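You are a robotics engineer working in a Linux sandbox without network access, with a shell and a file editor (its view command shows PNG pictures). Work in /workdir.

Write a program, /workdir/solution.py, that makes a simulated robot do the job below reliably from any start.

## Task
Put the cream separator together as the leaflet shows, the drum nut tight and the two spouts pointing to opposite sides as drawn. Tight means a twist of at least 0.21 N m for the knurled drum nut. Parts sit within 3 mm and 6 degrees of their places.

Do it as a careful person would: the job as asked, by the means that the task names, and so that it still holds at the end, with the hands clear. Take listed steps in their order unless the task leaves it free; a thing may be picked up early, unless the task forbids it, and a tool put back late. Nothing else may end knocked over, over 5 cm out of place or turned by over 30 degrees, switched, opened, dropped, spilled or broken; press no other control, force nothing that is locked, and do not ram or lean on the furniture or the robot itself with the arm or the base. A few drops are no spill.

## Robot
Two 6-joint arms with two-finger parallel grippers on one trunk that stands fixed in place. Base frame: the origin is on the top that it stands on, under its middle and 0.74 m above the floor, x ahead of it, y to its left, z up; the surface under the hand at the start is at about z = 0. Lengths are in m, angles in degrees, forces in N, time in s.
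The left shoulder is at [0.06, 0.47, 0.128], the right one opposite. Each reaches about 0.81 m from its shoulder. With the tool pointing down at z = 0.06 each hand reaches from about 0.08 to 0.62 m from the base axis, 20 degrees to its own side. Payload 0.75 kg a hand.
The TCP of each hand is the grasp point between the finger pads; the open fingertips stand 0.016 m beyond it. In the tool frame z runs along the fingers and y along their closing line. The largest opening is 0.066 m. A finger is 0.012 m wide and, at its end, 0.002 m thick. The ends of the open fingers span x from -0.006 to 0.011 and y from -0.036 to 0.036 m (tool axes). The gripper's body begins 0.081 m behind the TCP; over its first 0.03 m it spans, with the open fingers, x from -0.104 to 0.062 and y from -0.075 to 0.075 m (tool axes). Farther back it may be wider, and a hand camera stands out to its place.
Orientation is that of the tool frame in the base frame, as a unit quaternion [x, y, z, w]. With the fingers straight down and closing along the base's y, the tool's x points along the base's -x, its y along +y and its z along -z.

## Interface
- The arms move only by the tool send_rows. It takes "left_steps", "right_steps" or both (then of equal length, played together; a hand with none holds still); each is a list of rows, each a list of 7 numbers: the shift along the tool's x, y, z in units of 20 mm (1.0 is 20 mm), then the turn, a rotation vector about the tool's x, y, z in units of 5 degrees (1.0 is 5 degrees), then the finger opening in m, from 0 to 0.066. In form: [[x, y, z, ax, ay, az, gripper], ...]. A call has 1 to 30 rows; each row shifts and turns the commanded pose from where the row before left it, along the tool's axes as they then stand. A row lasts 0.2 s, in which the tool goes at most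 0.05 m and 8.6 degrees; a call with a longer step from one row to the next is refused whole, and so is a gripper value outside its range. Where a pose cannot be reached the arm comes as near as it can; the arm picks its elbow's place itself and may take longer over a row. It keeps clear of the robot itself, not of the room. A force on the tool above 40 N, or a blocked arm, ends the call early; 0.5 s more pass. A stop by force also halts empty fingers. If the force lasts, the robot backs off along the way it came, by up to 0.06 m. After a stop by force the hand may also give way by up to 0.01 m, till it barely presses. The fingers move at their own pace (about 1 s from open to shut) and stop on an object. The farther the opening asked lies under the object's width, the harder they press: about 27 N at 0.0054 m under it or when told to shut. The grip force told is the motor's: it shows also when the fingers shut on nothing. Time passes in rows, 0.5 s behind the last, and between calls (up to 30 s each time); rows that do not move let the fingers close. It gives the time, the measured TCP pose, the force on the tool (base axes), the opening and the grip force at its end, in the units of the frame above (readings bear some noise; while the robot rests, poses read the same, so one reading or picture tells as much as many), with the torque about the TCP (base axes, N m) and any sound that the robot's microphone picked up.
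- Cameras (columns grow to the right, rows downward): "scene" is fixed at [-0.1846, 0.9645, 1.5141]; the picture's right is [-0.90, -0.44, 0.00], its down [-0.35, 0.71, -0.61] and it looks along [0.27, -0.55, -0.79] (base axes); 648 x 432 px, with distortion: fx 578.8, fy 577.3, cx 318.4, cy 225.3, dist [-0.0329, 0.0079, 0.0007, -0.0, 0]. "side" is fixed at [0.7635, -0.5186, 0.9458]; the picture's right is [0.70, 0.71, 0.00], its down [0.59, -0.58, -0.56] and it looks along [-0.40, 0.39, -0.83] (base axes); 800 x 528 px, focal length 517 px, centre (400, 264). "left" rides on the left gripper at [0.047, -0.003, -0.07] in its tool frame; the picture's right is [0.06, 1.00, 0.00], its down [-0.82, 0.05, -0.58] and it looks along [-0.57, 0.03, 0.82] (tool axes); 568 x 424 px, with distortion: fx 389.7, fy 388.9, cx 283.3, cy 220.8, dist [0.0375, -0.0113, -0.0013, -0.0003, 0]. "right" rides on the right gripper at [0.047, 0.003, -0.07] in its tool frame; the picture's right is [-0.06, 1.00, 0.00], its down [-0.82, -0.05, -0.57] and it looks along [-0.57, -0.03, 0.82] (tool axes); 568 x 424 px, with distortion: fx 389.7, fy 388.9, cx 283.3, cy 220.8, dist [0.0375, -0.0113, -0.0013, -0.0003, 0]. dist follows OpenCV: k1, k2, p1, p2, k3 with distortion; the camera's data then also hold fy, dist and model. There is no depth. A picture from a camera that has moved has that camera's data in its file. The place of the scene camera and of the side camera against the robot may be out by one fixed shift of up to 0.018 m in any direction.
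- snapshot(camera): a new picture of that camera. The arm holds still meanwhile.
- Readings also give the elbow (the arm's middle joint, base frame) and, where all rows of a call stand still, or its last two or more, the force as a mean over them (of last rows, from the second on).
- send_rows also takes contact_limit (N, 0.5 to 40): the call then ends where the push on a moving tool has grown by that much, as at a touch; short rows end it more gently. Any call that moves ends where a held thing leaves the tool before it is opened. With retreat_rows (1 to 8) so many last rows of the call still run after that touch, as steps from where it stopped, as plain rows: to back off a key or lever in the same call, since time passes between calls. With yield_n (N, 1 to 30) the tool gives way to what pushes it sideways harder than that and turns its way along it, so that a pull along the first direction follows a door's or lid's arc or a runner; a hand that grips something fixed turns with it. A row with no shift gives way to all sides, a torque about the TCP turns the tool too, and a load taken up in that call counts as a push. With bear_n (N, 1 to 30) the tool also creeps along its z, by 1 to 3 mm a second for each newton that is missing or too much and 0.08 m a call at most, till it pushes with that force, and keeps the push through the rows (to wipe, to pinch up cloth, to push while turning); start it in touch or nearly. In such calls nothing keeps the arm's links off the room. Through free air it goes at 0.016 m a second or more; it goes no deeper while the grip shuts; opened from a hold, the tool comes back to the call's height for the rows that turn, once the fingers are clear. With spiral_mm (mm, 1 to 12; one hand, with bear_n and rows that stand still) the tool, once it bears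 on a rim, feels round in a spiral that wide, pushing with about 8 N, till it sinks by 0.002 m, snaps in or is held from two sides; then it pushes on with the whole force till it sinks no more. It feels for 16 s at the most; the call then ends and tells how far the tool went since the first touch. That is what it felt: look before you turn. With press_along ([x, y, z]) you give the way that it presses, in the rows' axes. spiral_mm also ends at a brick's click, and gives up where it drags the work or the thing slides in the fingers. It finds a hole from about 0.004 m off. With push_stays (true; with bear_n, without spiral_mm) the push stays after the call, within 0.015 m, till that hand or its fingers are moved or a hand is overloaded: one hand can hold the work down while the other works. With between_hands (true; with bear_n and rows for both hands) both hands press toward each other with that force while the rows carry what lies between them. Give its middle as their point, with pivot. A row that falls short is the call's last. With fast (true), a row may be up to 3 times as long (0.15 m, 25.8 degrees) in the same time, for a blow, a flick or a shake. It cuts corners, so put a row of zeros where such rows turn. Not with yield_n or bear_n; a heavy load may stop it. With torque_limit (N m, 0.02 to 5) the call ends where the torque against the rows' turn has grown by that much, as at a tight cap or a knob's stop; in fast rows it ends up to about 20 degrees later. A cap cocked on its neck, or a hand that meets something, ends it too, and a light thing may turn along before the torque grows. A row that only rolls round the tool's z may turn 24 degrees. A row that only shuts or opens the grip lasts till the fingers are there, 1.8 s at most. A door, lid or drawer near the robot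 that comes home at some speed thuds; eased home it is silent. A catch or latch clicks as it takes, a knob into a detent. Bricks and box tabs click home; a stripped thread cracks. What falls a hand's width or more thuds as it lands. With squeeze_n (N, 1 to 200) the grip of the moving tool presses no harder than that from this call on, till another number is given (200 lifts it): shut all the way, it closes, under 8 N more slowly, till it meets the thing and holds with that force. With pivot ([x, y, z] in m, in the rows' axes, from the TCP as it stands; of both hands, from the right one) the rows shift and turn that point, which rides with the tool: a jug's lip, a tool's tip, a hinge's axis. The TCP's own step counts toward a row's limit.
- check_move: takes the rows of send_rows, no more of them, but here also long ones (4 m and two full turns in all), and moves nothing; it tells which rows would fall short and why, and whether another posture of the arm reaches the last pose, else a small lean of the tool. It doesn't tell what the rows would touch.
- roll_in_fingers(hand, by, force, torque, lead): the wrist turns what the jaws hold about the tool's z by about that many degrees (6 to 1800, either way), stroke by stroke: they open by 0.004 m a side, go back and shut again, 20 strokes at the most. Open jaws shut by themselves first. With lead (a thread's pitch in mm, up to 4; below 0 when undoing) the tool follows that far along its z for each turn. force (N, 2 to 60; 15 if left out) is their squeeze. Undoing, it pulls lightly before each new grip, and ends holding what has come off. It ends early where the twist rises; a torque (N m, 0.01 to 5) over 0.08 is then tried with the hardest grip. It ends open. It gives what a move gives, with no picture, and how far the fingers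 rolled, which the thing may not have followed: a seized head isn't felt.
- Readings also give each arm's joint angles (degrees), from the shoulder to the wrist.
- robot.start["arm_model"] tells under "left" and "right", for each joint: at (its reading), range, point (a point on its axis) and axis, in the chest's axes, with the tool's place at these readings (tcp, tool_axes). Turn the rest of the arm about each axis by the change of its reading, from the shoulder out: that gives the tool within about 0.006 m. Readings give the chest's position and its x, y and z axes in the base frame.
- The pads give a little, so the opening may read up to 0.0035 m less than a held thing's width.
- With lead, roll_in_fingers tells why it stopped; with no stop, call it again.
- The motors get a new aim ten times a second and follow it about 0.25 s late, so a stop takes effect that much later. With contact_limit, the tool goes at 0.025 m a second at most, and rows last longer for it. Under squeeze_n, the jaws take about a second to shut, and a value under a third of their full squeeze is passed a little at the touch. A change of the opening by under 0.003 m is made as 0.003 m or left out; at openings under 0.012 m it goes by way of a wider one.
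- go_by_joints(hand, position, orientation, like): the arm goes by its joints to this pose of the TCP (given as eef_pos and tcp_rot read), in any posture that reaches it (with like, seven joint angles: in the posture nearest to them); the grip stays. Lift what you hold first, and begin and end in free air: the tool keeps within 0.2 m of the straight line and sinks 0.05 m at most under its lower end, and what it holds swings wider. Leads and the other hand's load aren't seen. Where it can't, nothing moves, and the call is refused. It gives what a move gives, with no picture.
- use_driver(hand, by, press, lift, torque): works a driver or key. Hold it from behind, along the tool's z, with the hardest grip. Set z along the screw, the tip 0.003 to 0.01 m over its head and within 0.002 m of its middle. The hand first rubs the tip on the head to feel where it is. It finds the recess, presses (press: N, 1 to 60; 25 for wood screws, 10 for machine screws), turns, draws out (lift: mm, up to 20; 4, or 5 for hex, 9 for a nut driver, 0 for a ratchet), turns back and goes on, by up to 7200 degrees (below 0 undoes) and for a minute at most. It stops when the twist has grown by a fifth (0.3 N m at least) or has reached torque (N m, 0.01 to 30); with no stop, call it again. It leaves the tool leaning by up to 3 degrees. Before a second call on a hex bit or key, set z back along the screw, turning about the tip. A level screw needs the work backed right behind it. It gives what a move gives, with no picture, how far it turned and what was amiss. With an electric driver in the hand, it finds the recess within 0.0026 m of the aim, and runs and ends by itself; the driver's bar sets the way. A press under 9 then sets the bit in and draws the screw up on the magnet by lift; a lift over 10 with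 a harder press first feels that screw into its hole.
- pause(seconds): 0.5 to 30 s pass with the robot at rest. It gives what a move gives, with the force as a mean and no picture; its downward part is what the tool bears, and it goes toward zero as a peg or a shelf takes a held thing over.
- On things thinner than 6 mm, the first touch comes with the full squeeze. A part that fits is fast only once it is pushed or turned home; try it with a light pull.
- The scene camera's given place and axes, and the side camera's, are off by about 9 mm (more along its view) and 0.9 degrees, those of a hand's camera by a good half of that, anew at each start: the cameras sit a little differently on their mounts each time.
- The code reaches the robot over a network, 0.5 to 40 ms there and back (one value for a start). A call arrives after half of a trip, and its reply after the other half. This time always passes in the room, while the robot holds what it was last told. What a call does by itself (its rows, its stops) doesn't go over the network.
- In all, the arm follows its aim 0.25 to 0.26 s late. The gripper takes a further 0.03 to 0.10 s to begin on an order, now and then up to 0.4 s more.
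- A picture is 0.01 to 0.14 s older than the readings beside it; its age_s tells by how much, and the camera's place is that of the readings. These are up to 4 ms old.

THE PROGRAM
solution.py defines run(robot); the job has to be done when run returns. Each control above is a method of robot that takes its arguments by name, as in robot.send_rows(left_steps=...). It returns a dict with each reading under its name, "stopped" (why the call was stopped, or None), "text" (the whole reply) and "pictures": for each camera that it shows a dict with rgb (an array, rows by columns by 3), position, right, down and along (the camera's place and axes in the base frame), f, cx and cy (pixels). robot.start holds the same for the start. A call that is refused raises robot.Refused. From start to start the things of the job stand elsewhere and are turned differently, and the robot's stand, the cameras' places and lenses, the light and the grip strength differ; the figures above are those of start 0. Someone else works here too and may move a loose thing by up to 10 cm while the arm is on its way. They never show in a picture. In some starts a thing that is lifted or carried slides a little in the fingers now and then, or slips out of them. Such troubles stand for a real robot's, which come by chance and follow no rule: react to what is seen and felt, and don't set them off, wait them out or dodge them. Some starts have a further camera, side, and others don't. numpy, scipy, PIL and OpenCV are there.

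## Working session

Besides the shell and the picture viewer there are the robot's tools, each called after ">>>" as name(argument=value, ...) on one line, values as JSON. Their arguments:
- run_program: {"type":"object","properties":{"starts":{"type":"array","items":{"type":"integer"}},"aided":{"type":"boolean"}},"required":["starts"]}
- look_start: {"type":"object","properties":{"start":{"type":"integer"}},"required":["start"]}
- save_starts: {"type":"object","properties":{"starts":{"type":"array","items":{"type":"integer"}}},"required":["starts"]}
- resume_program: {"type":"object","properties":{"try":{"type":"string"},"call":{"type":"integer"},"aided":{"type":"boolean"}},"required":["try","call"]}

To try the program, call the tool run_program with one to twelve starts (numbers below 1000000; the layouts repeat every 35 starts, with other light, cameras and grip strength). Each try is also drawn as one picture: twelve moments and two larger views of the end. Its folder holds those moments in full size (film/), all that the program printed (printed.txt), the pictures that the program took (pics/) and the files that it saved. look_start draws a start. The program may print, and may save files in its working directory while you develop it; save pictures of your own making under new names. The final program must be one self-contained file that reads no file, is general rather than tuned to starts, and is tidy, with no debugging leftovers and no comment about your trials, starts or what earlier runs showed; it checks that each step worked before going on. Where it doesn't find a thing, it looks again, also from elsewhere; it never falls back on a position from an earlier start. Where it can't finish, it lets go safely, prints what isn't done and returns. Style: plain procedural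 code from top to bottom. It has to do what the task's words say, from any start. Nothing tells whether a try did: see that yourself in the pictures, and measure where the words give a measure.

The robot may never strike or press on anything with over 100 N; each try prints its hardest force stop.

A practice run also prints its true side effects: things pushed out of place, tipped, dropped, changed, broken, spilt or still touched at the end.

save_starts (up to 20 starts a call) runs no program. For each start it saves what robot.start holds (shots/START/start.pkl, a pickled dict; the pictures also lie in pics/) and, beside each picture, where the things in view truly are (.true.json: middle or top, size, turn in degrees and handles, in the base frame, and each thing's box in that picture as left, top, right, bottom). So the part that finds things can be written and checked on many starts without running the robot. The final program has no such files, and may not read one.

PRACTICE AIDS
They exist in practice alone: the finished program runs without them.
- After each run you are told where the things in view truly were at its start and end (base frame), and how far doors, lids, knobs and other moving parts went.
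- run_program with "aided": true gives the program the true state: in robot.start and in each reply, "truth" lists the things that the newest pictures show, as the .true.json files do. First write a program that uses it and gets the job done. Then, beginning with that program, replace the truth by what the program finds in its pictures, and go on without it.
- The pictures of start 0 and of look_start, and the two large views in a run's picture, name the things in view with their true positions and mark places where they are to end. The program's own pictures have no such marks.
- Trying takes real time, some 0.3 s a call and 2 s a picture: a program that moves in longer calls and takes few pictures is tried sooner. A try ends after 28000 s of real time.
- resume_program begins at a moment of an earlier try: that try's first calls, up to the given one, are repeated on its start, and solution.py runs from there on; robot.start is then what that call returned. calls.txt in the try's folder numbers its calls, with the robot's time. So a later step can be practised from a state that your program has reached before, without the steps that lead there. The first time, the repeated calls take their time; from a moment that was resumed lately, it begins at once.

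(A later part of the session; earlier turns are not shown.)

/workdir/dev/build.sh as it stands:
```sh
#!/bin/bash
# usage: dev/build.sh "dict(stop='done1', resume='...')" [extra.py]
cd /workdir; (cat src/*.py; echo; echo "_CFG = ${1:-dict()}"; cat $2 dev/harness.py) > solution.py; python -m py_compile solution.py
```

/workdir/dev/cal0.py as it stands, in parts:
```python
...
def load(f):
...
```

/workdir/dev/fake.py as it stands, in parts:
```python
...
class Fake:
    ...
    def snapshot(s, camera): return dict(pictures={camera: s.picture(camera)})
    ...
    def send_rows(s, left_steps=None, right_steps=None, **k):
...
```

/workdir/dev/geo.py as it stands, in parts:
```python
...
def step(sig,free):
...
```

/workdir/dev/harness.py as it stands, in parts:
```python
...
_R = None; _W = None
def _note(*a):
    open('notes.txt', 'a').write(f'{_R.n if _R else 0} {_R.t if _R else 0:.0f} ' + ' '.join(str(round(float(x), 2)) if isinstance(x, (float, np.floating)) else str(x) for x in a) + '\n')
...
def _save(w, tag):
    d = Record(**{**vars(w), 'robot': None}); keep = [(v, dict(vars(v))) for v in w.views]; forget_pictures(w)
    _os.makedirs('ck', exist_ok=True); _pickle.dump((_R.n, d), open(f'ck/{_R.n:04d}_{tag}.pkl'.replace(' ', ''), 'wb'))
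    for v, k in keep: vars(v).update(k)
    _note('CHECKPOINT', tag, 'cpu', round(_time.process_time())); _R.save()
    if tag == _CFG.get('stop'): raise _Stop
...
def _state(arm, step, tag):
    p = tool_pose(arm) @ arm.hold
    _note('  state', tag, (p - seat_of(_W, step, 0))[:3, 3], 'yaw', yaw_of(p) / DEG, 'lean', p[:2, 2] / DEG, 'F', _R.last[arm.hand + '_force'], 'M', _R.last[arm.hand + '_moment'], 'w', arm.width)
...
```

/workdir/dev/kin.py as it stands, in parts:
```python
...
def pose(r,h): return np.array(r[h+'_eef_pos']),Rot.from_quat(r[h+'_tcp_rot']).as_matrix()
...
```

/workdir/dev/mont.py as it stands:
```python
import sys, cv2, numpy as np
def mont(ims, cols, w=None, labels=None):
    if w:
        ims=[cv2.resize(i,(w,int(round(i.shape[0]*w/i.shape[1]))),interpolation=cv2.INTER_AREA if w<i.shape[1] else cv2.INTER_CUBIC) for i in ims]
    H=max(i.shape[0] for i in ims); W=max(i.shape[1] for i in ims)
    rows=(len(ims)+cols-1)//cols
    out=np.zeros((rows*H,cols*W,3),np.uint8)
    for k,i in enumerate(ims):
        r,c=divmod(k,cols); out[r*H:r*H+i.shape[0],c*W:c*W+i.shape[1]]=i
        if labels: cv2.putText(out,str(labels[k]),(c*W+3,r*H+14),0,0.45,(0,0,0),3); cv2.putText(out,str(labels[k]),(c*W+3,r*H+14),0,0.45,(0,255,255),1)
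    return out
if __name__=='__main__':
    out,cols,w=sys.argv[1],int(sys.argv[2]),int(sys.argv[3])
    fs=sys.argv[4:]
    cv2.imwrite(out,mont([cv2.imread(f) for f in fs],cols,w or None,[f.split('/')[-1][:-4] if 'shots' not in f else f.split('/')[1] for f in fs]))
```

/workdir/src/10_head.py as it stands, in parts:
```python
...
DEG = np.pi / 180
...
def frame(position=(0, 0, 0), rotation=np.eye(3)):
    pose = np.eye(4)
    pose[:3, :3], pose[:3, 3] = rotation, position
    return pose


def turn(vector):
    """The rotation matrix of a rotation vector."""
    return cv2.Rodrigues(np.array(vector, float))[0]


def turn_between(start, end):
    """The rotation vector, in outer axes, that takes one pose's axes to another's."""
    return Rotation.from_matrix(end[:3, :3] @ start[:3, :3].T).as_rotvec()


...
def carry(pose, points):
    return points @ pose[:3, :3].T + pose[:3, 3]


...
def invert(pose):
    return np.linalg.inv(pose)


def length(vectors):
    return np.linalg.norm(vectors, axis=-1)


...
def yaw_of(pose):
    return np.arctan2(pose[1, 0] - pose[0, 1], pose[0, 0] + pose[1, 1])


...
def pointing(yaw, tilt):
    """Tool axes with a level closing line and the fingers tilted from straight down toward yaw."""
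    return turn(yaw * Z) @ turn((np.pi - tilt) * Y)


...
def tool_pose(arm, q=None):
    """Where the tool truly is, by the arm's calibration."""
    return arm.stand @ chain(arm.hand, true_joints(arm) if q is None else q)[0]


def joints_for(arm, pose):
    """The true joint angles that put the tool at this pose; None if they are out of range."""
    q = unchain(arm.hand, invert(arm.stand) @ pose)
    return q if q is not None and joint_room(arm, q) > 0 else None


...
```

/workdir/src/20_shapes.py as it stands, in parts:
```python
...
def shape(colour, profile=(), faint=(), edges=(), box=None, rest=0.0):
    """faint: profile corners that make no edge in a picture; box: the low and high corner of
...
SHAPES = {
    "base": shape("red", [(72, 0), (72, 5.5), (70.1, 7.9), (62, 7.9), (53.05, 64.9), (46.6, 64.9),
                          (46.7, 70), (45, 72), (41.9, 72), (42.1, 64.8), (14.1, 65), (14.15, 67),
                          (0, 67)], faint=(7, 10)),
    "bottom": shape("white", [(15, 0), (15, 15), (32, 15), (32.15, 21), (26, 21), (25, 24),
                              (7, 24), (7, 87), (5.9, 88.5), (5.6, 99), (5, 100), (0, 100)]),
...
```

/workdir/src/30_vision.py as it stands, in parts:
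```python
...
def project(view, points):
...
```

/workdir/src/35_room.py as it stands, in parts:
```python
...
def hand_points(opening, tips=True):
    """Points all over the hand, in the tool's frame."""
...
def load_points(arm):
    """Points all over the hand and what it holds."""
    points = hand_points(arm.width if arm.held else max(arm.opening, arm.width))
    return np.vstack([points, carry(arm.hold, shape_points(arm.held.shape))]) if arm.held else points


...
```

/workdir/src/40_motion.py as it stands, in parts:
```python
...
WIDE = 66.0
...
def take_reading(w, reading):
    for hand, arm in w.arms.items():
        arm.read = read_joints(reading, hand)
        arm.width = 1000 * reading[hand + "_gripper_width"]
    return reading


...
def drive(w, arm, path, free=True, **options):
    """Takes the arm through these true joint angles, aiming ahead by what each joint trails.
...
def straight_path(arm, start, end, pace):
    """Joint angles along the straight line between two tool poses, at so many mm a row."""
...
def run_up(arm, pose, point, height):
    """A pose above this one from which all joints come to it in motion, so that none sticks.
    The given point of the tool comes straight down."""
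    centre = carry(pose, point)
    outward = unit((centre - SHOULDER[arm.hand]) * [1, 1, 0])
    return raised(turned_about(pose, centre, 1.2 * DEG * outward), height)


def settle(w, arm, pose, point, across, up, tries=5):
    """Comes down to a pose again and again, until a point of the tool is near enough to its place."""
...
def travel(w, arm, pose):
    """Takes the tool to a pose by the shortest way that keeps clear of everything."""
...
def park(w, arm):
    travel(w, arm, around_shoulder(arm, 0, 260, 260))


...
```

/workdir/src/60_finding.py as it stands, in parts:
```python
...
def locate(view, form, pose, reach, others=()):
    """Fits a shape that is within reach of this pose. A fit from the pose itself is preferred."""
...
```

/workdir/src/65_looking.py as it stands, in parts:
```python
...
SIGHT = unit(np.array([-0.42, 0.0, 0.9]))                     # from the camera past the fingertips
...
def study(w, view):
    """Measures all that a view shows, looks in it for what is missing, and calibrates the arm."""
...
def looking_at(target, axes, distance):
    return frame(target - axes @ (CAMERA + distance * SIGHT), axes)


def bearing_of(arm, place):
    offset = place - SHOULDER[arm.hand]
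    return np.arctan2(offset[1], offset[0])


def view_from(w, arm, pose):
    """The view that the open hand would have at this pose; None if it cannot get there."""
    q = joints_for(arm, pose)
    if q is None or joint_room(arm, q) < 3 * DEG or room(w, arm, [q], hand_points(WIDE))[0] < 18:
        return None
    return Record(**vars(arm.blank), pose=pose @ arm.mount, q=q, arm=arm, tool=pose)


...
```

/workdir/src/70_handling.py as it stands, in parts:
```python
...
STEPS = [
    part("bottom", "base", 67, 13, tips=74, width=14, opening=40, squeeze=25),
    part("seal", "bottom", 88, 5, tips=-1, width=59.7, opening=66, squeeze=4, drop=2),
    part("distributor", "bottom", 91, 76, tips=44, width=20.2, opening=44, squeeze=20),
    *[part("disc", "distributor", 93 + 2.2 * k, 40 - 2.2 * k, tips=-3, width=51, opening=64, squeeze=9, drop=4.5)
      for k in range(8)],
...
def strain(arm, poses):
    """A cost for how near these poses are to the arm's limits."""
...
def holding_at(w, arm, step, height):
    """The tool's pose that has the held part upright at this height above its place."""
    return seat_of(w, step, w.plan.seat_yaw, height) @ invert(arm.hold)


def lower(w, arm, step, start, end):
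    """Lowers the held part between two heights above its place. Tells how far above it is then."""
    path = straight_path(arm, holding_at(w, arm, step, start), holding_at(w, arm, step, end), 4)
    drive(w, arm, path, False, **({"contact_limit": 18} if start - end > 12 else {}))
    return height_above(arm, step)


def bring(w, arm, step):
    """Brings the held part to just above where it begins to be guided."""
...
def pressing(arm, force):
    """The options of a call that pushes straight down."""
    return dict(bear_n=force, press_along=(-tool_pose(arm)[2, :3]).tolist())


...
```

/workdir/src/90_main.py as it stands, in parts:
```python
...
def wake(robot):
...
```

>>> resume_program(try="012_start0", call=47)

```text
start 0: the program ran to its end; ended at 185 s after 55 calls; force stops 0; side effects: wj drum seal is still touched; picture: runs/014_start0/film.png
truly, at the start (base frame, m): drum bottom middle [0.163, -0.176, 0.05], turned 3.0 degrees; drum seal middle [0.247, 0.019, 0.018], turned -97.0 degrees; milk distributor middle [0.261, -0.11, 0.027], turned -168.0 degrees; cone disc middle [0.377, 0.397, 0.028], turned -100.0 degrees; cone disc middle [0.363, 0.318, 0.028], turned -100.0 degrees; cone disc middle [0.35, 0.239, 0.028], turned -100.0 degrees; cone disc middle [0.456, 0.383, 0.028], turned -100.0 degrees; cone disc middle [0.442, 0.304, 0.028], turned -100.0 degrees; cone disc middle [0.428, 0.225, 0.028], turned -100.0 degrees; cone disc middle [0.535, 0.369, 0.028], turned -100.0 degrees; cone disc middle [0.521, 0.29, 0.028], turned -100.0 degrees; brass top disc middle [0.507, 0.212, 0.032], turned -100.0 degrees; drum hood middle [0.349, 0.114, 0.031], turned 168.0 degrees; skim milk spout middle [0.407, -0.233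, 0.034], turned -95.0 degrees; cream spout middle [0.265, -0.467, 0.027], turned -88.0 degrees; float chamber middle [0.078, -0.301, 0.019], turned 57.0 degrees
truly, at the end (base frame, m): drum bottom middle [0.431, -0.124, 0.021], turned -29.0 degrees; drum seal middle [0.247, 0.019, 0.018], turned -97.0 degrees; milk distributor middle [0.261, -0.11, 0.027], turned -168.0 degrees; cone disc middle [0.377, 0.397, 0.028], turned -100.0 degrees; cone disc middle [0.363, 0.318, 0.028], turned -100.0 degrees; cone disc middle [0.35, 0.239, 0.028], turned -100.0 degrees; cone disc middle [0.456, 0.383, 0.028], turned -100.0 degrees; cone disc middle [0.442, 0.304, 0.028], turned -100.0 degrees; cone disc middle [0.428, 0.225, 0.028], turned -100.0 degrees; cone disc middle [0.535, 0.369, 0.028], turned -100.0 degrees; cone disc middle [0.521, 0.29, 0.028], turned -100.0 degrees; brass top disc middle [0.507, 0.212, 0.032], turned -100.0 degrees; drum hood middle [0.349, 0.114, 0.031], turned 168.0 degrees; skim milk spout middle [0.412, -0.243, 0.034], turned -95.0 degrees; cream spout middle [0.265, -0.467, 0.027], turned -88.0 degrees; float chamber middle [0.078, -0.301, 0.019], turned 57.0 degrees
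most recent call last):
  File "solution.py", line 1698, in run
    try: globals().get('experiment', _run)(robot)
         ~~~~~~~~~~~~~~~~~~~~~~~~~~~~~~~~~^^^^^^^
  File "solution.py", line 1598, in experiment
    do_step(w, STEPS[len(w.stack)])
    ~~~~~~~^^^^^^^^^^^^^^^^^^^^^^^^
  File "solution.py", line 1636, in g
    r = f(*a, **k)
  File "solution.py", line 1540, in do_step
    while not (w.working.held or pick_up(w, step)):
                                 ~~~~~~~^^^^^^^^^
  File "solution.py", line 1636, in g
    r = f(*a, **k)
  File "solution.py", line 1439, in pick_up
    raise Mishap(f"the fingers did not get the {step.name}")
<run_path>.Mishap: the fingers did not get the seal

calls 102 t 185.0 cpu 3 steps 1
```

```bash
cd /workdir; cut -c1-200 runs/014_start0/notes.txt | grep -v ' view '
```

```text
49 95   held q 0.75 share 0.76 change [ 0.93  0.75 -1.67] [-0.09  0.02  0.04] rel seat [-0.94 -0.91 37.44] lean [ 0.05 -0.11] w 13.0
53 104   settle 3 first [ 0.84  1.72 -1.74] end [0.4  0.48 1.54] [ 0.09 -0.1  -0.02]
58 114   settle 5 first [0.4  0.48 1.54] end [-0.3  -0.06  2.06] [-0.03  0.04 -0.01]
59 115   state lower [16.   8.5] [ 1.47  2.27 14.25] yaw -23.01 lean [-0.47 -0.65] F [5.7, 8.5, 8.6] M [-0.21, 0.16, -0.01] w 13.0
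59 115 PECK -20 14.25
61 119   settle 1 first [0.76 1.37 4.89] end [ 0.01  0.03 -0.71] [-0.14  0.01 -0.11]
62 120   state lower [16.   8.5] [ 0.9   0.88 14.28] yaw -18.21 lean [-0.4 -0.5] F [5.6, 9.1, 5.6] M [-0.26, 0.16, 0.02] w 13.0
62 120 PECK -15 14.28
64 124   settle 1 first [1.02 0.95 5.09] end [ 0.37  0.27 -0.15] [ 0.01 -0.07 -0.06]
65 125   state lower [16.   8.5] [ 1.21  1.46 14.43] yaw -14.14 lean [-0.42 -0.47] F [4.8, 7.6, 8.7] M [-0.29, 0.11, 0.03] w 13.1
65 125 PECK -11 14.43
67 128   settle 1 first [0.85 1.43 5.84] end [-0.32 -0.42 -1.01] [0.1  0.2  0.08]
68 130   state lower [16.   8.5] [ 1.09  1.7  14.47] yaw -9.93 lean [-0.46 -0.14] F [1.5, 1.7, 7.9] M [-0.24, 0.25, 0.02] w 13.1
68 130 PECK -7 14.47
72 138   settle 3 first [0.85 1.07 4.18] end [0.54 0.15 0.16] [-0.18 -0.26  0.14]
73 140   state lower [16.   8.5] [ 0.69  0.38 14.29] yaw 14.97 lean [-0.23 -0.25] F [6.6, 9.1, 3.9] M [-0.23, 0.15, 0.06] w 13.1
73 140 PECK 18 14.29
77 147   settle 3 first [0.67 0.31 6.08] end [ 0.3   0.02 -0.03] [ 0.22 -0.05 -0.04]
78 149   state lower [16.   8.5] [ 1.18  3.24 14.37] yaw 10.08 lean [-0.44 -0.82] F [5.6, 5.2, 12.4] M [-0.34, 0.2, 0.06] w 13.1
78 149 PECK 13 14.37
80 152   settle 1 first [ 0.56 -0.05  5.37] end [ 0.06 -0.19  0.13] [-0.13  0.09  0.14]
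81 154   state lower [16.   8.5] [ 1.32  1.08 14.85] yaw 5.95 lean [-0.37 -0.4 ] F [8.6, 9.9, 3.6] M [-0.12, 0.08, 0.01] w 13.1
81 154 PECK 9 14.85
83 157   settle 1 first [1.24 0.36 5.76] end [-0.31 -0.14  0.15] [-0.07  0.09 -0.12]
84 158   state lower [16.   8.5] [ 1.04  1.94 14.31] yaw 1.58 lean [-0.4  -0.66] F [6.2, 7.1, 8.4] M [-0.24, 0.14, 0.01] w 13.1
84 158 PECK 5 14.31
87 164   settle 2 first [1.94 0.13 5.63] end [ 0.53 -0.09  1.67] [ 0.   -0.09 -0.03]
88 165   state lower [16.   8.5] [ 1.76  1.7  14.43] yaw -3.37 lean [-0.65 -0.83] F [6.2, 5.8, 9.2] M [-0.28, 0.26, 0.04] w 13.1
88 165 PECK 0 14.43
89 167   state lower [ 8.5 -1.5] [ 3.08  5.27 14.44] yaw -3.13 lean [-1.31 -1.94] F [2.8, 4.7, 17.2] M [-0.29, 0.2, 0.03] w 13.1
90 167   held q 0.60 share 0.66 change [12.14  0.61 -7.31] [-0.2  10.96  0.1 ] rel seat [-1.98 -7.85 16.3 ] lean [2.31 8.39] w 13.1
91 168   fingers (28,) width 28.1 force 0.0
94 172 SEAT bottom False None
94 172 CHECKPOINT done1 cpu 2
94 172 PLAN seal [247.  20.  16.] ('right', 'tilt', 21, 'pick', 83, 'place', 52, 'cost', 4.4) cpu 0.31
101 182   settle 1 first [-1.3  -0.87 -0.27] end [0.08 0.1  0.26] [0.07 0.12 0.2 ]
102 185   fingers (0, 4) width 29.3 force 3.5
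102 185 MISHAP the fingers did not get the seal
102 185 Traceback (most recent call last):
  File "solution.py", line 1698, in run
    try: globals().get('experiment', _run)(robot)
         ~~~~~~~~~~~~~~~~~~~~~~~~~~~~~~~~~^^^^^^^
  File "solution.py", line 1598, in experiment
    do_step(w, STEPS[len(w.stack)])
    ~~~~~~~^^^^^^^^^^^^^^^^^^^^^^^^
  File "solution.py", line 1636, in g
    r = f(*a, **k)
  File "solution.py", line 1540, in do_step
    while not (w.working.held or pick_up(w, step)):
                                 ~~~~~~~^^^^^^^^^
  File "solution.py", line 1636, in g
    r = f(*a, **k)
  File "solution.py", line 1439, in pick_up
    raise Mishap(f"the fingers did not get the {step.name}")
<run_path>.Mishap: the fingers did not get the seal

102 185 CHECKPOINT end cpu 3
```

View /workdir/runs/014_start0/film.png

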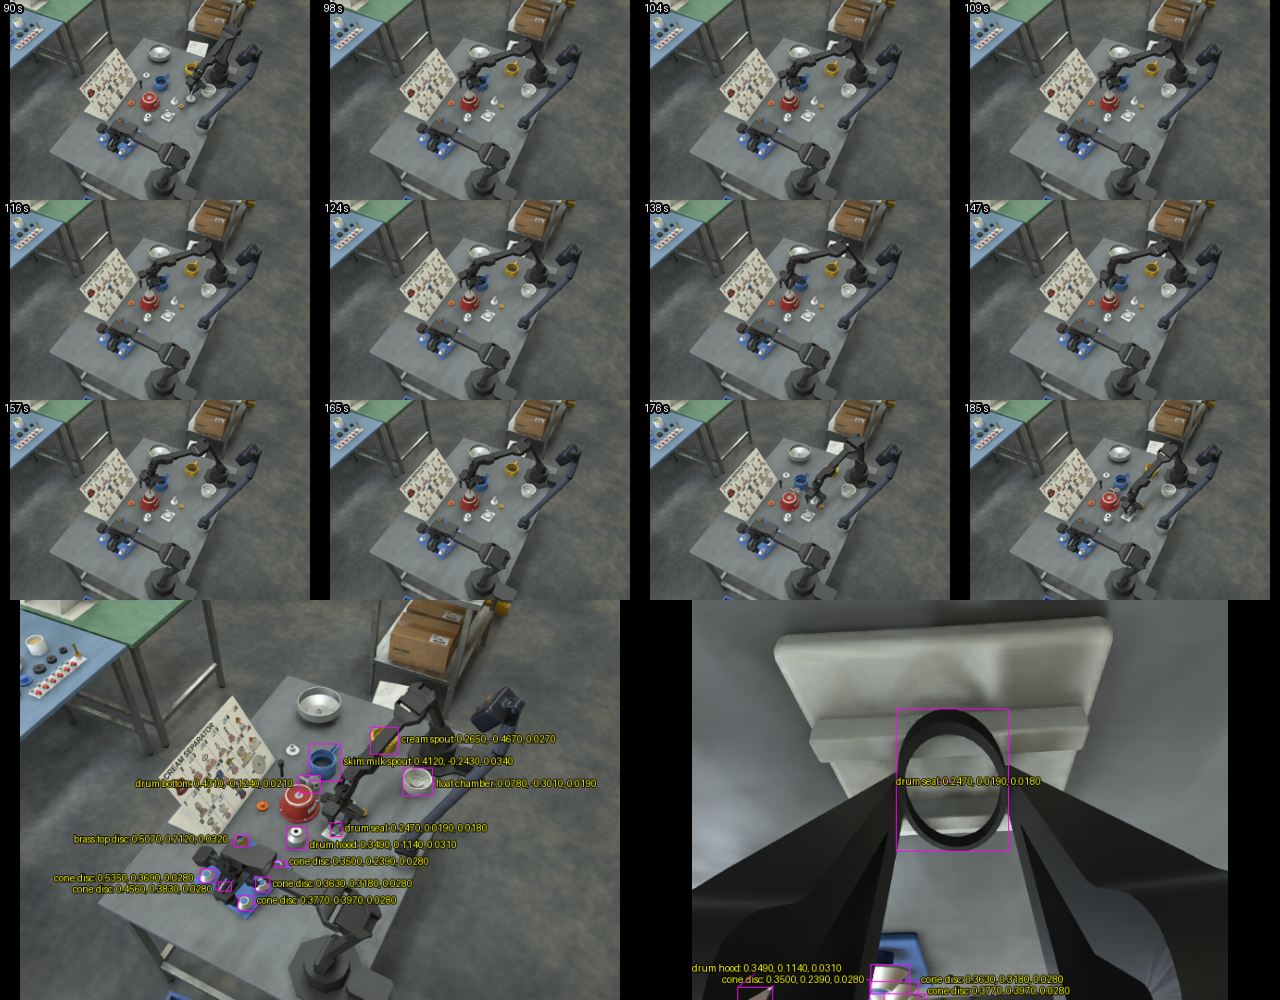

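```bash
cd /workdir; ls runs/014_start0/ov runs/014_start0/film runs/014_start0/pics; cat dev/shapes.py | head -70
```

```text
runs/014_start0/film:
00_90s.png
01_98s.png
02_104s.png
03_109s.png
04_116s.png
05_124s.png
06_138s.png
07_147s.png
08_157s.png
09_165s.png
10_176s.png
11_185s.png

runs/014_start0/ov:
0049.jpg
0090.jpg
0094.jpg
0096.jpg
0098.jpg

runs/014_start0/pics:
063_right.json
063_right.png
114_right.json
114_right.png
118_right.json
118_right.png
120_right.json
120_right.png
123_right.json
123_right.png
from logs import *
def build(f,nmax=38):
    L=pickle.load(open(f+'/log.pkl','rb')); w=Record(arms={h:make_arm(h) for h in HANDS},things=[],views=[])
    r0=L[0]['r']
    for h in HANDS:
        p=picture(f'{f}/pics/000_{h}.png'); NOM={'left':frame([47.4,-3.1,-70.5],turn(np.array([-28.1,-26.45,83.6])*DEG)),'right':frame([47.4,2.7,-70.2],turn(np.array([-26.93,-28.6,90.2])*DEG))}
        t=make_view(p).told@invert(NOM[h]); q=unchain(h,t)*JOINT_SIGNS[h]/DEG
        find_mount(w.arms[h],p,{h+'_eef_pos':t[:3,3]/1000,h+'_tcp_rot':Rotation.from_matrix(t[:3,:3]).as_quat(),h+'_joint angles':np.insert(q,2,0)})
    V=[]
    for p in [p for p in sorted(glob.glob(f+'/pics/*.png')) if '/000_' not in p][:nmax]:
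        h=p[:-4].split('_')[-1]; v=hand_view(w.arms[h],picture(p)); v.n=p; V.append(v)
    first=[v for v in V if length(pixels_on_level(v,v.centre[None],40)[0][:2]-[410,-10])<100]; base=None
    for v in first:
        v.pose=camera_pose(v)[0]; w.views.append(v); fit=sight_base(v)
        if fit:
            if base is None: base=make_thing('base',upright(fit.pose,SHAPES['base'])); base.hits=5; w.things.append(base)
            add_sighting(v,base,fit); calibrate(w,3)
    for v in first+[v for v in V if not any(v is u for u in first)]:
        if not any(v is u for u in first): v.pose=camera_pose(v)[0]; w.views.append(v)
        sight_known(w,v); calibrate(w)
        sight_new(w,v,[n for n in SHAPES if n!='base' and sum(t.name==n and t.hits>1.5 for t in present(w))<(8 if n=='disc' else 1)]); calibrate(w)
        v.directions=v.colours=None
    for t in w.things:
        if t.hits<1.1: t.state='gone'
    return w
def labelled(form,eye,spacing):
    P,T,I=[],[],[]; reach,bearing=length(eye[:2]),np.arctan2(eye[1],eye[0])
    for i,(r,z) in enumerate(form.profile):
        if r>0:
            n=int(np.clip(2*np.pi*r/spacing,10,120)); a=bearing+(np.arange(n)+.5)*2*np.pi/n
            P.append(np.c_[r*np.cos(a),r*np.sin(a),np.full(n,z)]); T.append(np.c_[-np.sin(a),np.cos(a),0*a]); I.append(np.tile([i,0.],(n,1)))
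    for i,((r0,z0),(r1,z1)) in enumerate(zip(form.profile,form.profile[1:])):
        if z1-z0>2.5:
            c=(r0+(r1-r0)*(eye[2]-z0)/(z1-z0))/reach
            for a in bearing+np.array([-1,1])*np.arccos(c) if abs(c)<1 else ():
                s=np.array([np.cos(a),np.sin(a),0]); A,B=r0*s+z0*Z,r1*s+z1*Z; n=int(np.clip(length(np.cross(B-A,unit(eye-A)))/spacing,1,60)); t=(np.arange(n)+.5)/n
                P.append(A+(B-A)*t[:,None]); T.append(np.tile(unit(B-A),(n,1))); I.append(np.c_[np.full(n,i),t])
    P,T,I=map(np.vstack,(P,T,I)); k=~hidden_by(form.profile,P,eye); return P[k],T[k],I[k]
def refine(obs,name,start,width=1.2,free=0.0,report=False):
    """obs: (view,pose,others)"""
    form=SHAPES[name]; n=len(form.profile); H=np.zeros((2*n,2*n)); g=np.zeros(2*n); hit=np.zeros((n,3))
    for v,pose,others in obs:
        eye=v.pose[:3,3]; far=length(carry(pose,Z*form.height/2)-eye); P,T,I=labelled(form,local(pose,eye),3*far/390); Wp=carry(pose,P); px=project(v,Wp)
        k=in_sight(v,px); k[k]=unhidden(Wp[k],eye,others)
        if k.sum()<30: continue
        P,T,I,Wp,px=P[k],T[k],I[k],Wp[k],px[k]; nr=unit(project(v,Wp+.1*T@pose[:3,:3].T)-px)[:,::-1]*[1,-1]
        off,st=find_edges(v,px,nr,width); wt=2*np.clip((st-2)/8,0,1)/(1+(off/.7/width)**2)**2
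        sh=np.einsum('ni,nij->nj',nr,pixel_motion(v,Wp)); dr=(sh*(unit(P*[1,1,0])@pose[:3,:3].T)).sum(1); dz=sh@pose[:3,2]
        J=np.zeros((len(P),2*n+2)); i=I[:,0].astype(int); t=I[:,1]; a=np.arange(len(P))
        J[a,2*i]=dr*(1-t); J[a,2*i+1]=dz*(1-t); J[a,2*i+2]=dr*t; J[a,2*i+3]=dz*t; J=J[:,:2*n]
        A=np.c_[sh,np.cross(Wp-pose[:3,3],sh)]; S=np.linalg.inv(A.T@(A*wt[:,None])+np.linalg.inv(spread(.15+free,(.1+free)*DEG))); B=J.T@(A*wt[:,None])
        H+=J.T@(J*wt[:,None])-B@S@B.T; g+=J.T@(wt*off)-B@S@(A.T@(wt*off))
        ring=t==0; np.add.at(hit,i[ring],np.c_[np.ones(ring.sum()),((abs(off)<.8)&(st>3))[ring],st[ring]])
    pw=np.full(2*n,4.); pw[1::2][start[:,1]==0]=1e6; pw[0::2][start[:,0]==0]=1e6
    d=np.linalg.solve(H+np.diag(pw),g+pw*(start-form.profile).ravel()); form.profile+=d.reshape(-1,2)
    if report: print(name,len(obs),' '.join(f'({r:.2f},{z:.2f})[{h[0]:.0f}:{h[1]/max(h[0],1):.2f},{h[2]/max(h[0],1):.0f}]' for (r,z),h in zip(form.profile,hit)))
if __name__=='__main__':
    W=[build(f) for f in sorted(glob.glob('runs/006_start*'))+sorted(glob.glob('runs/008_start[123]*'))]
    start={n:f.profile.copy() for n,f in SHAPES.items()}
    for it in range(5):
        for name in SHAPES:
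            obs=[(v,s.thing.pose,present(w,s.thing)) for w in W for v in w.views for s in v.sightings if s.thing.name==name and s.thing.state=='standing' and length(s.pose[:3,3])<420]
            for k in range(2): refine(obs,name,start[name],2 if it<2 else 1.2,report=it==4 and k==1)
        for w in W:
            for v in w.views:
                old=v.sightings; v.sightings=[]
                for s in old:
                    if s.thing.state!='standing': continue
                    fit=fit_pose(v,s.thing.shape,s.thing.pose,present(w,s.thing),LOOSE_FIT)
                    if fit: add_sighting(v,s.thing,fit)
```

```bash
cd /workdir; cat > dev/e2.py <<'E'
def _show_under(w, arm, seed=0, n=30000, most=60):
    other = w.arms['left' if arm.hand == 'right' else 'right']; rng = np.random.default_rng(seed); best = (np.inf,)
    for _ in range(n):
        P = rng.uniform([200, -120, 230], [400, 120, 420]); face = bearing_of(other, P) + np.pi + rng.uniform(-1, 1); tip = rng.uniform(20, most) * DEG
        R = turn(face * Z) @ turn(-tip * Y) @ turn(rng.uniform(-np.pi, np.pi) * Z)
        tool = frame(P, R) @ invert(arm.hold); a = strain(arm, [tool])
        if a > 4: continue
        for k in range(20):
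            axes = pointing(bearing_of(other, P) + rng.uniform(-1, 1), rng.uniform(30, 100) * DEG) @ turn(rng.uniform(-1.5, 1.5) * Z)
            off = np.arccos((axes @ SIGHT) @ R[:, 2]) / DEG
            if off > 60: continue
            eye = looking_at(P, axes, 170); c = a + strain(other, [eye]) + (off / 20) ** 2 + (tip / DEG / 40) ** 2
            if c < best[0] and eye[2, 3] > 150: best = (c, tool, eye, off, tip / DEG, P, face / DEG)
    return other, best
def experiment(robot):
    w = wake(robot); arm = w.working; step = STEPS[0]; hold = arm.hold.copy()
    other, best = _show_under(w, arm, 0, 8000); _note('UNDER', best[0], best[3:])
    travel(w, arm, best[1]); other.opening = WIDE; travel(w, other, best[2])
    snapshot(w, other); snapshot(w, arm); _save(w, 'under')
    park(w, other)
    bring(w, arm, step)
    arm.hold[[0, 2], 3] = hold[[0, 2], 3]
    w.plan.seat_yaw = -3 * DEG
    entry = holding_at(w, arm, step, step.entry + 3); start = run_up(arm, entry, arm.hold[:3, 3], 9)
    drive(w, arm, straight_path(arm, tool_pose(arm), start, 12) + straight_path(arm, start, entry, 3.5))
    settle(w, arm, entry, arm.hold[:3, 3], 0.4, 2.0); _state(arm, step, 'entry')
    target = w.base.pose[:3, 3] + 85 * Z
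    for tilt in (55, 50, 45, 40, 35):
        eye = looking_at(target, pointing(-80 * DEG, tilt * DEG), 210)
        if view_from(w, other, eye): break
    _note('side tilt', tilt)
    travel(w, other, eye); study(w, snapshot(w, other)); snapshot(w, arm); _save(w, 'side')
    h = lower(w, arm, step, step.entry + 3, step.entry - 3); snapshot(w, other)
    if h > 11.5:
        _R.send_rows(right_steps=[[0, 0, 0, 0, 0, 0, 0]] * 3, spiral_mm=3, **pressing(arm, 5)); take_reading(w, _R.last); _state(arm, step, 'spiral'); snapshot(w, other); snapshot(w, arm)
E
cat > /tmp/b.py <<'E'
import sys; sys.path.insert(0,'/workdir/dev')
from logs import *
exec(open('/workdir/dev/e2.py').read())
n,w=pickle.load(open('/workdir/runs/012_start0/ck/0047_hold0.pkl','rb'))
for t in w.things + w.fixtures: t.shape = SHAPES[t.name]
t=time.time(); o,b=_show_under(w,w.working,0,8000); print(time.time()-t,b[0],b[3:],joints_for(w.working,b[1])/DEG,joints_for(o,b[2])/DEG)
A=carry(b[1],load_points(w.working)); B=carry(b[2],hand_points(66)); print(length(A[:,None]-B).min())
for tilt in (55,50,45,40,35):
    eye = looking_at(w.base.pose[:3,3]+85*Z, pointing(-80 * DEG, tilt * DEG), 210); print(tilt, bool(view_from(w,o,eye)), eye[:3,3])
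    w.plan.seat_yaw=-3*DEG; A=carry(holding_at(w,w.working,STEPS[0],16),load_points(w.working)); B=carry(eye,hand_points(66)); print(length(A[:,None]-B).min())
E
python /tmp/b.py
```

```text
4.824337959289551 4.475220978953121 (np.float64(27.80142809248353), 57.6456541358452, array([254.85, 101.49, 412.39]), np.float64(102.15529667032055)) [62.05  8.19 54.92 17.22 57.52 56.08] [-51.17 -39.31 112.8  -24.53  38.73  30.43]
69.86174077463437
55 True [387.93 100.04 119.75]
65.35233400402703
50 True [388.54  96.6  130.3 ]
46.83502898017621
45 True [389.3   92.27 140.5 ]
28.300826111674578
40 True [390.22  87.07 150.28]
10.187071008572364
35 True [391.28  81.06 159.56]
5.972819138283452
```

```bash
cd /workdir; dev/build.sh "dict(resume='/workdir/runs/012_start0/ck/0047_hold0.pkl')" dev/e2.py
```

```text
(no output)
```

>>> resume_program(try="012_start0", call=47)

```text
start 0: the program ran to its end; ended at 127 s after 16 calls; force stops 0; side effects: wj drum is still touched; wj drum does not stay where it was left; picture: runs/015_start0/film.png
truly, at the start (base frame, m): drum bottom middle [0.163, -0.176, 0.05], turned 3.0 degrees; drum seal middle [0.247, 0.019, 0.018], turned -97.0 degrees; milk distributor middle [0.261, -0.11, 0.027], turned -168.0 degrees; cone disc middle [0.377, 0.397, 0.028], turned -100.0 degrees; cone disc middle [0.363, 0.318, 0.028], turned -100.0 degrees; cone disc middle [0.35, 0.239, 0.028], turned -100.0 degrees; cone disc middle [0.456, 0.383, 0.028], turned -100.0 degrees; cone disc middle [0.442, 0.304, 0.028], turned -100.0 degrees; cone disc middle [0.428, 0.225, 0.028], turned -100.0 degrees; cone disc middle [0.535, 0.369, 0.028], turned -100.0 degrees; cone disc middle [0.521, 0.29, 0.028], turned -100.0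 degrees; brass top disc middle [0.507, 0.212, 0.032], turned -100.0 degrees; drum hood middle [0.349, 0.114, 0.031], turned 168.0 degrees; skim milk spout middle [0.407, -0.233, 0.034], turned -95.0 degrees; cream spout middle [0.265, -0.467, 0.027], turned -88.0 degrees; float chamber middle [0.078, -0.301, 0.019], turned 57.0 degrees
truly, at the end (base frame, m): drum bottom middle [0.409, -0.02, 0.129], turned 0.0 degrees; drum seal middle [0.247, 0.019, 0.018], turned -97.0 degrees; milk distributor middle [0.261, -0.11, 0.027], turned -168.0 degrees; cone disc middle [0.377, 0.397, 0.028], turned -100.0 degrees; cone disc middle [0.363, 0.318, 0.028], turned -100.0 degrees; cone disc middle [0.35, 0.239, 0.028], turned -100.0 degrees; cone disc middle [0.456, 0.383, 0.028], turned -100.0 degrees; cone disc middle [0.442, 0.304, 0.028], turned -100.0 degrees; cone disc middle [0.428, 0.225, 0.028], turned -100.0 degrees; cone disc middle [0.535, 0.369, 0.028], turned -100.0 degrees; cone disc middle [0.521, 0.29, 0.028], turned -100.0 degrees; brass top disc middle [0.507, 0.212, 0.032], turned -100.0 degrees; drum hood middle [0.349, 0.114, 0.031], turned 168.0 degrees; skim milk spout middle [0.407, -0.233, 0.034], turned -95.0 degrees; cream spout middle [0.265, -0.467, 0.027], turned -88.0 degrees; float chamber middle [0.078, -0.301, 0.019], turned 57.0 degrees
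calls 63 t 126.7 cpu 6 steps 0
```

```bash
cd /workdir; cut -c1-330 runs/015_start0/notes.txt; ls runs/015_start0/vw; python dev/mont.py dev/v/m.png 3 568 runs/015_start0/vw/*.png
```

```text
47 92 UNDER 4.48 (np.float64(27.80142809248353), 57.6456541358452, array([254.85, 101.49, 412.39]), np.float64(102.15529667032055))
51 104 CHECKPOINT under cpu 5
54 111   view 54 right play [-0.03  0.01 -0.01 -0.03 -0.    0.02] float:0.96 hood:0.90 disc:0.79 disc:0.78 disc:0.83 disc:0.84 disc:0.95 missed []
54 111   held q 0.74 share 0.76 change [ 0.91  0.77 -1.75] [-0.1  -0.01  0.04] rel seat [-1.73 -1.37 35.35] lean [0.15 0.09] w 13.0
57 117   settle 2 first [-0.    0.81 -1.69] end [ 0.09  0.14 -0.49] [ 0.1  -0.15  0.26]
58 120   settle 0 first [ 0.15 -0.36  1.18] end [ 0.15 -0.36  1.18] [ 0.03  0.03 -0.07]
58 120   state entry [ 0.15 -0.36 17.18] yaw -3.07 lean [ 0.03 -0.03] F [8.6, 9.4, 1.1] M [-0.17, 0.19, 0.08] w 13.0
58 120 side tilt 55
60 125   view 60 left play [-0.01  0.03  0.04  0.04  0.03  0.01] skim spout:0.86 holder:0.55 tap:0.70 distributor:0.89 missed []
61 125 CHECKPOINT side cpu 6
62 127   state lower [16 10] [ 0.82  0.7  10.96] yaw -2.74 lean [-0.38 -0.31] F [-0.6, -0.4, 0.7] M [-0.05, -0.09, 0.0] w 13.0
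63 127 CHECKPOINT end cpu 6
0050.png
0051.png
0054.png
0060.png
0061.png
0063.png
```

View /workdir/dev/v/m.png

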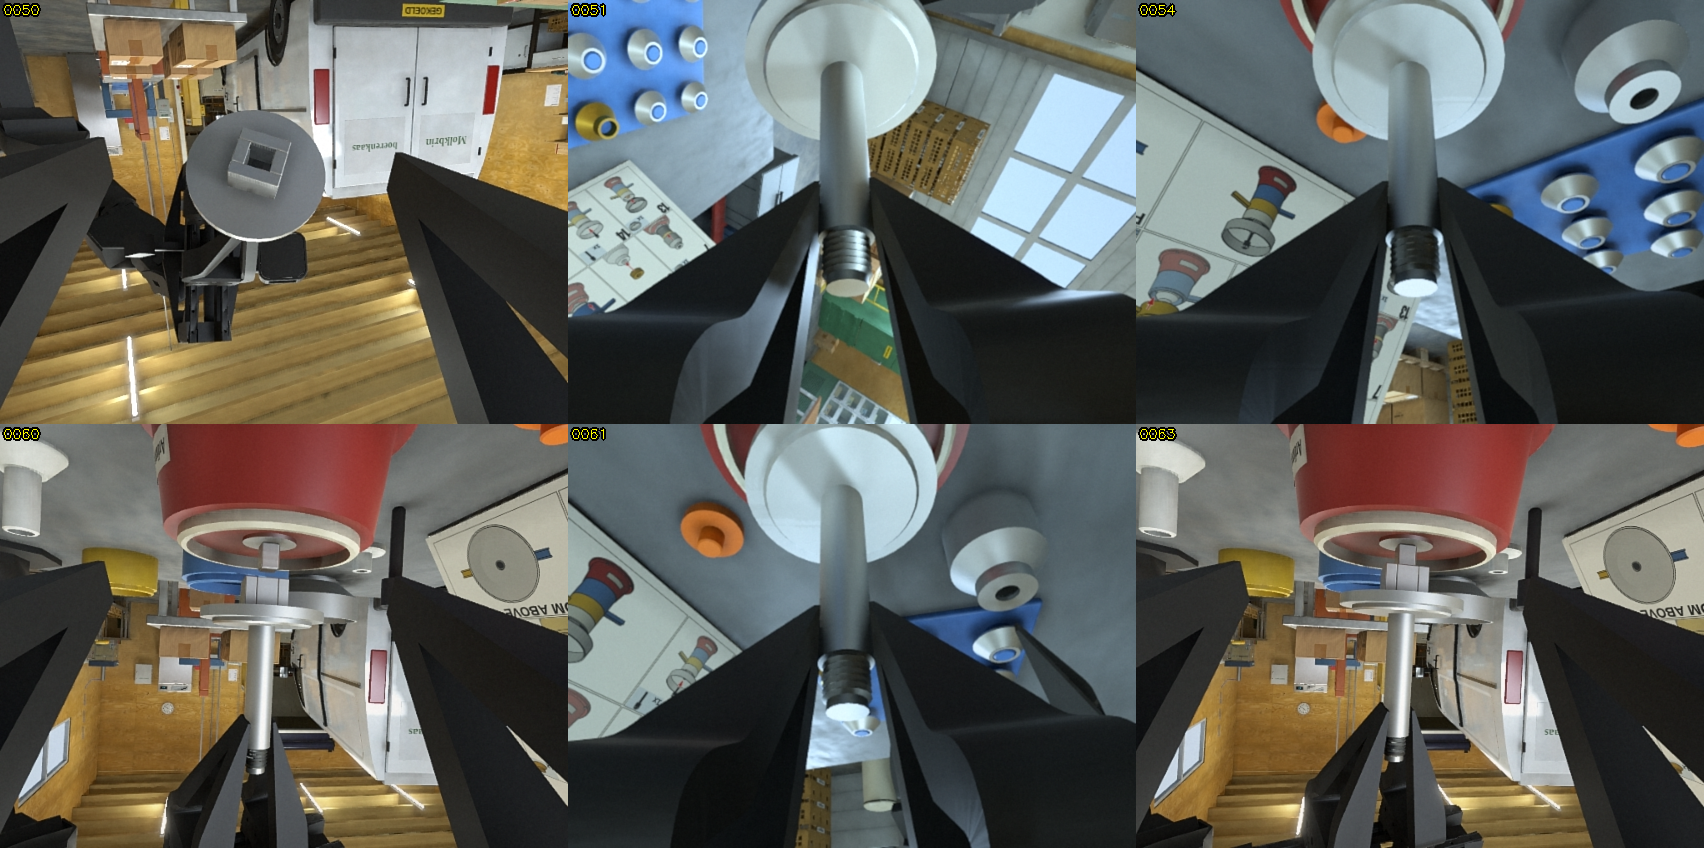

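```bash
cd /workdir; cat > /tmp/b.py <<'E'
import sys; sys.path.insert(0,'/workdir/dev')
from logs import *
def load(f):
    n,w=pickle.load(open(f,'rb'))
    for t in w.things + w.fixtures: t.shape = SHAPES[t.name]
    return w
w=load('runs/015_start0/ck/0063_end.pkl')
def revive(v,run):
    rgb=cv2.imread(f'{run}/vw/{v.n:04d}.png')[:,:,::-1].copy(); v.rgb=rgb; v.image=cv2.GaussianBlur(np.sqrt(rgb.astype(np.float32) + 4) * 8, (0, 0), 0.6); v.covered=np.zeros(rgb.shape[:2],np.uint8); return v
V={v.n:v for v in w.views}; arm=w.working
def rect(v,pose,z,half=16,s=20):
    a,b=np.meshgrid(np.arange(-half*s,half*s)/s,np.arange(-half*s,half*s)/s); P=carry(pose,np.stack([a,b,0*a+z],-1)); return cv2.remap(v.rgb[:,:,::-1].copy(),project(v,P).astype(np.float32),None,cv2.INTER_CUBIC)
def gridded(im,s=20):
    c=im.shape[0]//2
    for k in range(-15,16,5): 
        im[c+k*s,::4]=(0,0,255); im[::4,c+k*s]=(0,0,255)
    return im
v=revive(V[50],'runs/015_start0'); tool=V[51].pose@invert(arm.mount); pose=tool@arm.hold
form=shape('white',[(0,15),(32,15),(32.15,21),(26,21)])
fit=locate(v,form,pose,6); print(fit.quality,(fit.pose-pose)[:3,3],turn_between(pose,fit.pose)/DEG)
A=gridded(rect(v,fit.pose,0))
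v=revive(V[41],'runs/012_start0'); B=gridded(rect(v,frame(w.base.pose[:3,3]),80))
C=[cv2.resize(cv2.imread(f'runs/015_start0/vw/{n:04d}.png')[100:206,212:318],(640,640),interpolation=cv2.INTER_CUBIC) for n in (60,63)]
cv2.imwrite('dev/v/a.png',np.vstack([np.hstack([A,B]),np.hstack(C)]))
E
python /tmp/b.py
```

```text
0.9285714285714286 [-1.12 -1.52  0.36] [-0.02 -0.05 -0.23]
```

View /workdir/dev/v/a.png

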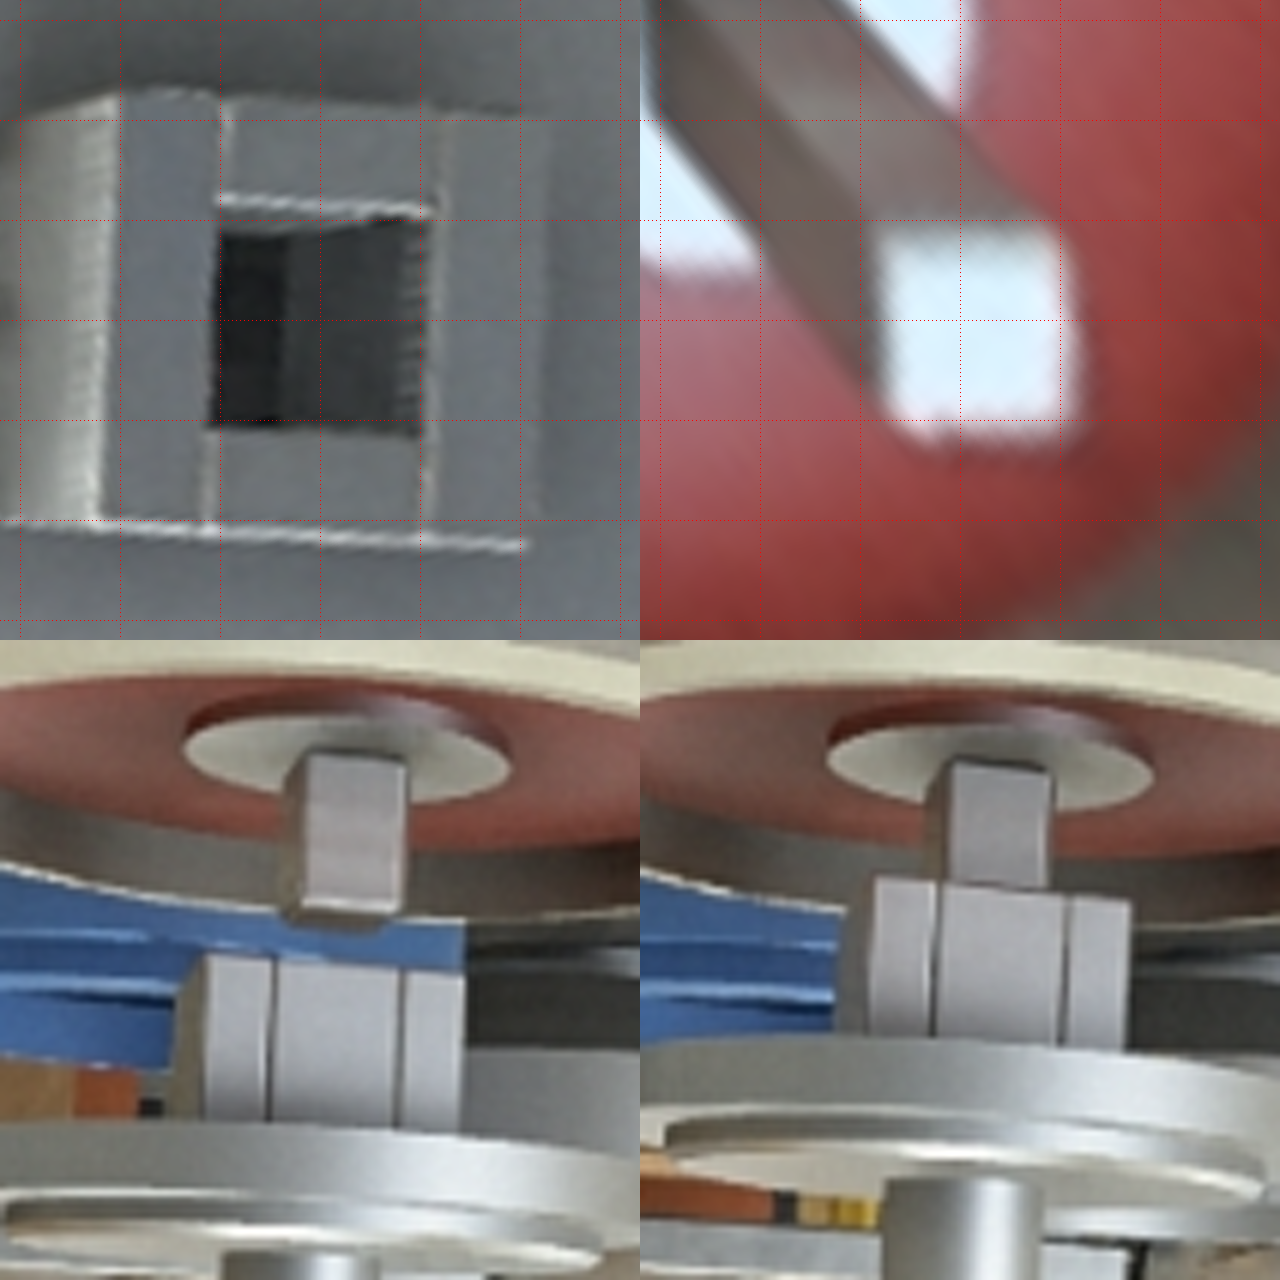

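```bash
cd /workdir; cat > /tmp/b.py <<'E'
import sys; sys.path.insert(0,'/workdir/dev')
from logs import *
ims=[]
for k in (13,16,18,25,30):
    w=pickle.load(open(f'dev/w{k}.pkl','rb'))
    if isinstance(w,tuple): w=w[-1]
    base=[t for t in w.things if t.name=='base'][0]
    vs=sorted([v for v in w.views if any(s.thing is base for s in v.sightings)],key=lambda v:length(v.pose[:3,3]-base.pose[:3,3]))
    v=vs[0]; print(k,base.pose[:3,3],yaw_of(base.pose)/DEG,getattr(v,'n',None), v.rgb is not None)
    rgb=v.rgb if v.rgb is not None else cv2.imread(v.n)[:,:,::-1]
    s=12; a,b=np.meshgrid(np.arange(-14*s,14*s)/s,np.arange(-14*s,14*s)/s); P=base.pose[:3,3]+np.stack([a,b,0*a+80],-1)
    A=cv2.remap(rgb[:,:,::-1].copy(),project(v,P).astype(np.float32),None,cv2.INTER_CUBIC)
    s=2; a,b=np.meshgrid(np.arange(-84*s,84*s)/s,np.arange(-84*s,84*s)/s); P=base.pose[:3,3]+np.stack([a,b,0*a+11],-1)
    B=cv2.remap(rgb[:,:,::-1].copy(),project(v,P).astype(np.float32),None,cv2.INTER_CUBIC)
    ims.append(np.vstack([A,B]))
cv2.imwrite('dev/v/a.png',np.hstack(ims))
E
python /tmp/b.py; python - <<'E'
import cv2,numpy as np
a=cv2.imread('/workdir/runs/015_start0/vw/0051.png'); b=cv2.imread('/workdir/runs/015_start0/vw/0060.png'); c=cv2.imread('/workdir/runs/015_start0/ov/0054.jpg')
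cv2.imwrite('/workdir/dev/v/b.png',np.hstack([cv2.resize(a[200:310,235:325],None,fx=6,fy=6,interpolation=cv2.INTER_CUBIC),cv2.resize(c[200:310,235:325],None,fx=6,fy=6,interpolation=cv2.INTER_CUBIC),cv2.resize(b[305:360,235:280],None,fx=12,fy=12,interpolation=cv2.INTER_CUBIC)]))
E
```

```text
13 [406.61 -72.07   0.  ] 0.0 74 True
16 [411.26 -71.89   0.  ] 0.0 74 True
18 [410.23 -73.16   0.  ] 0.0 74 True
25 [407.58  30.3    0.  ] 0.0 18 True
30 [409.43 -69.03   0.  ] 0.0 74 True
```

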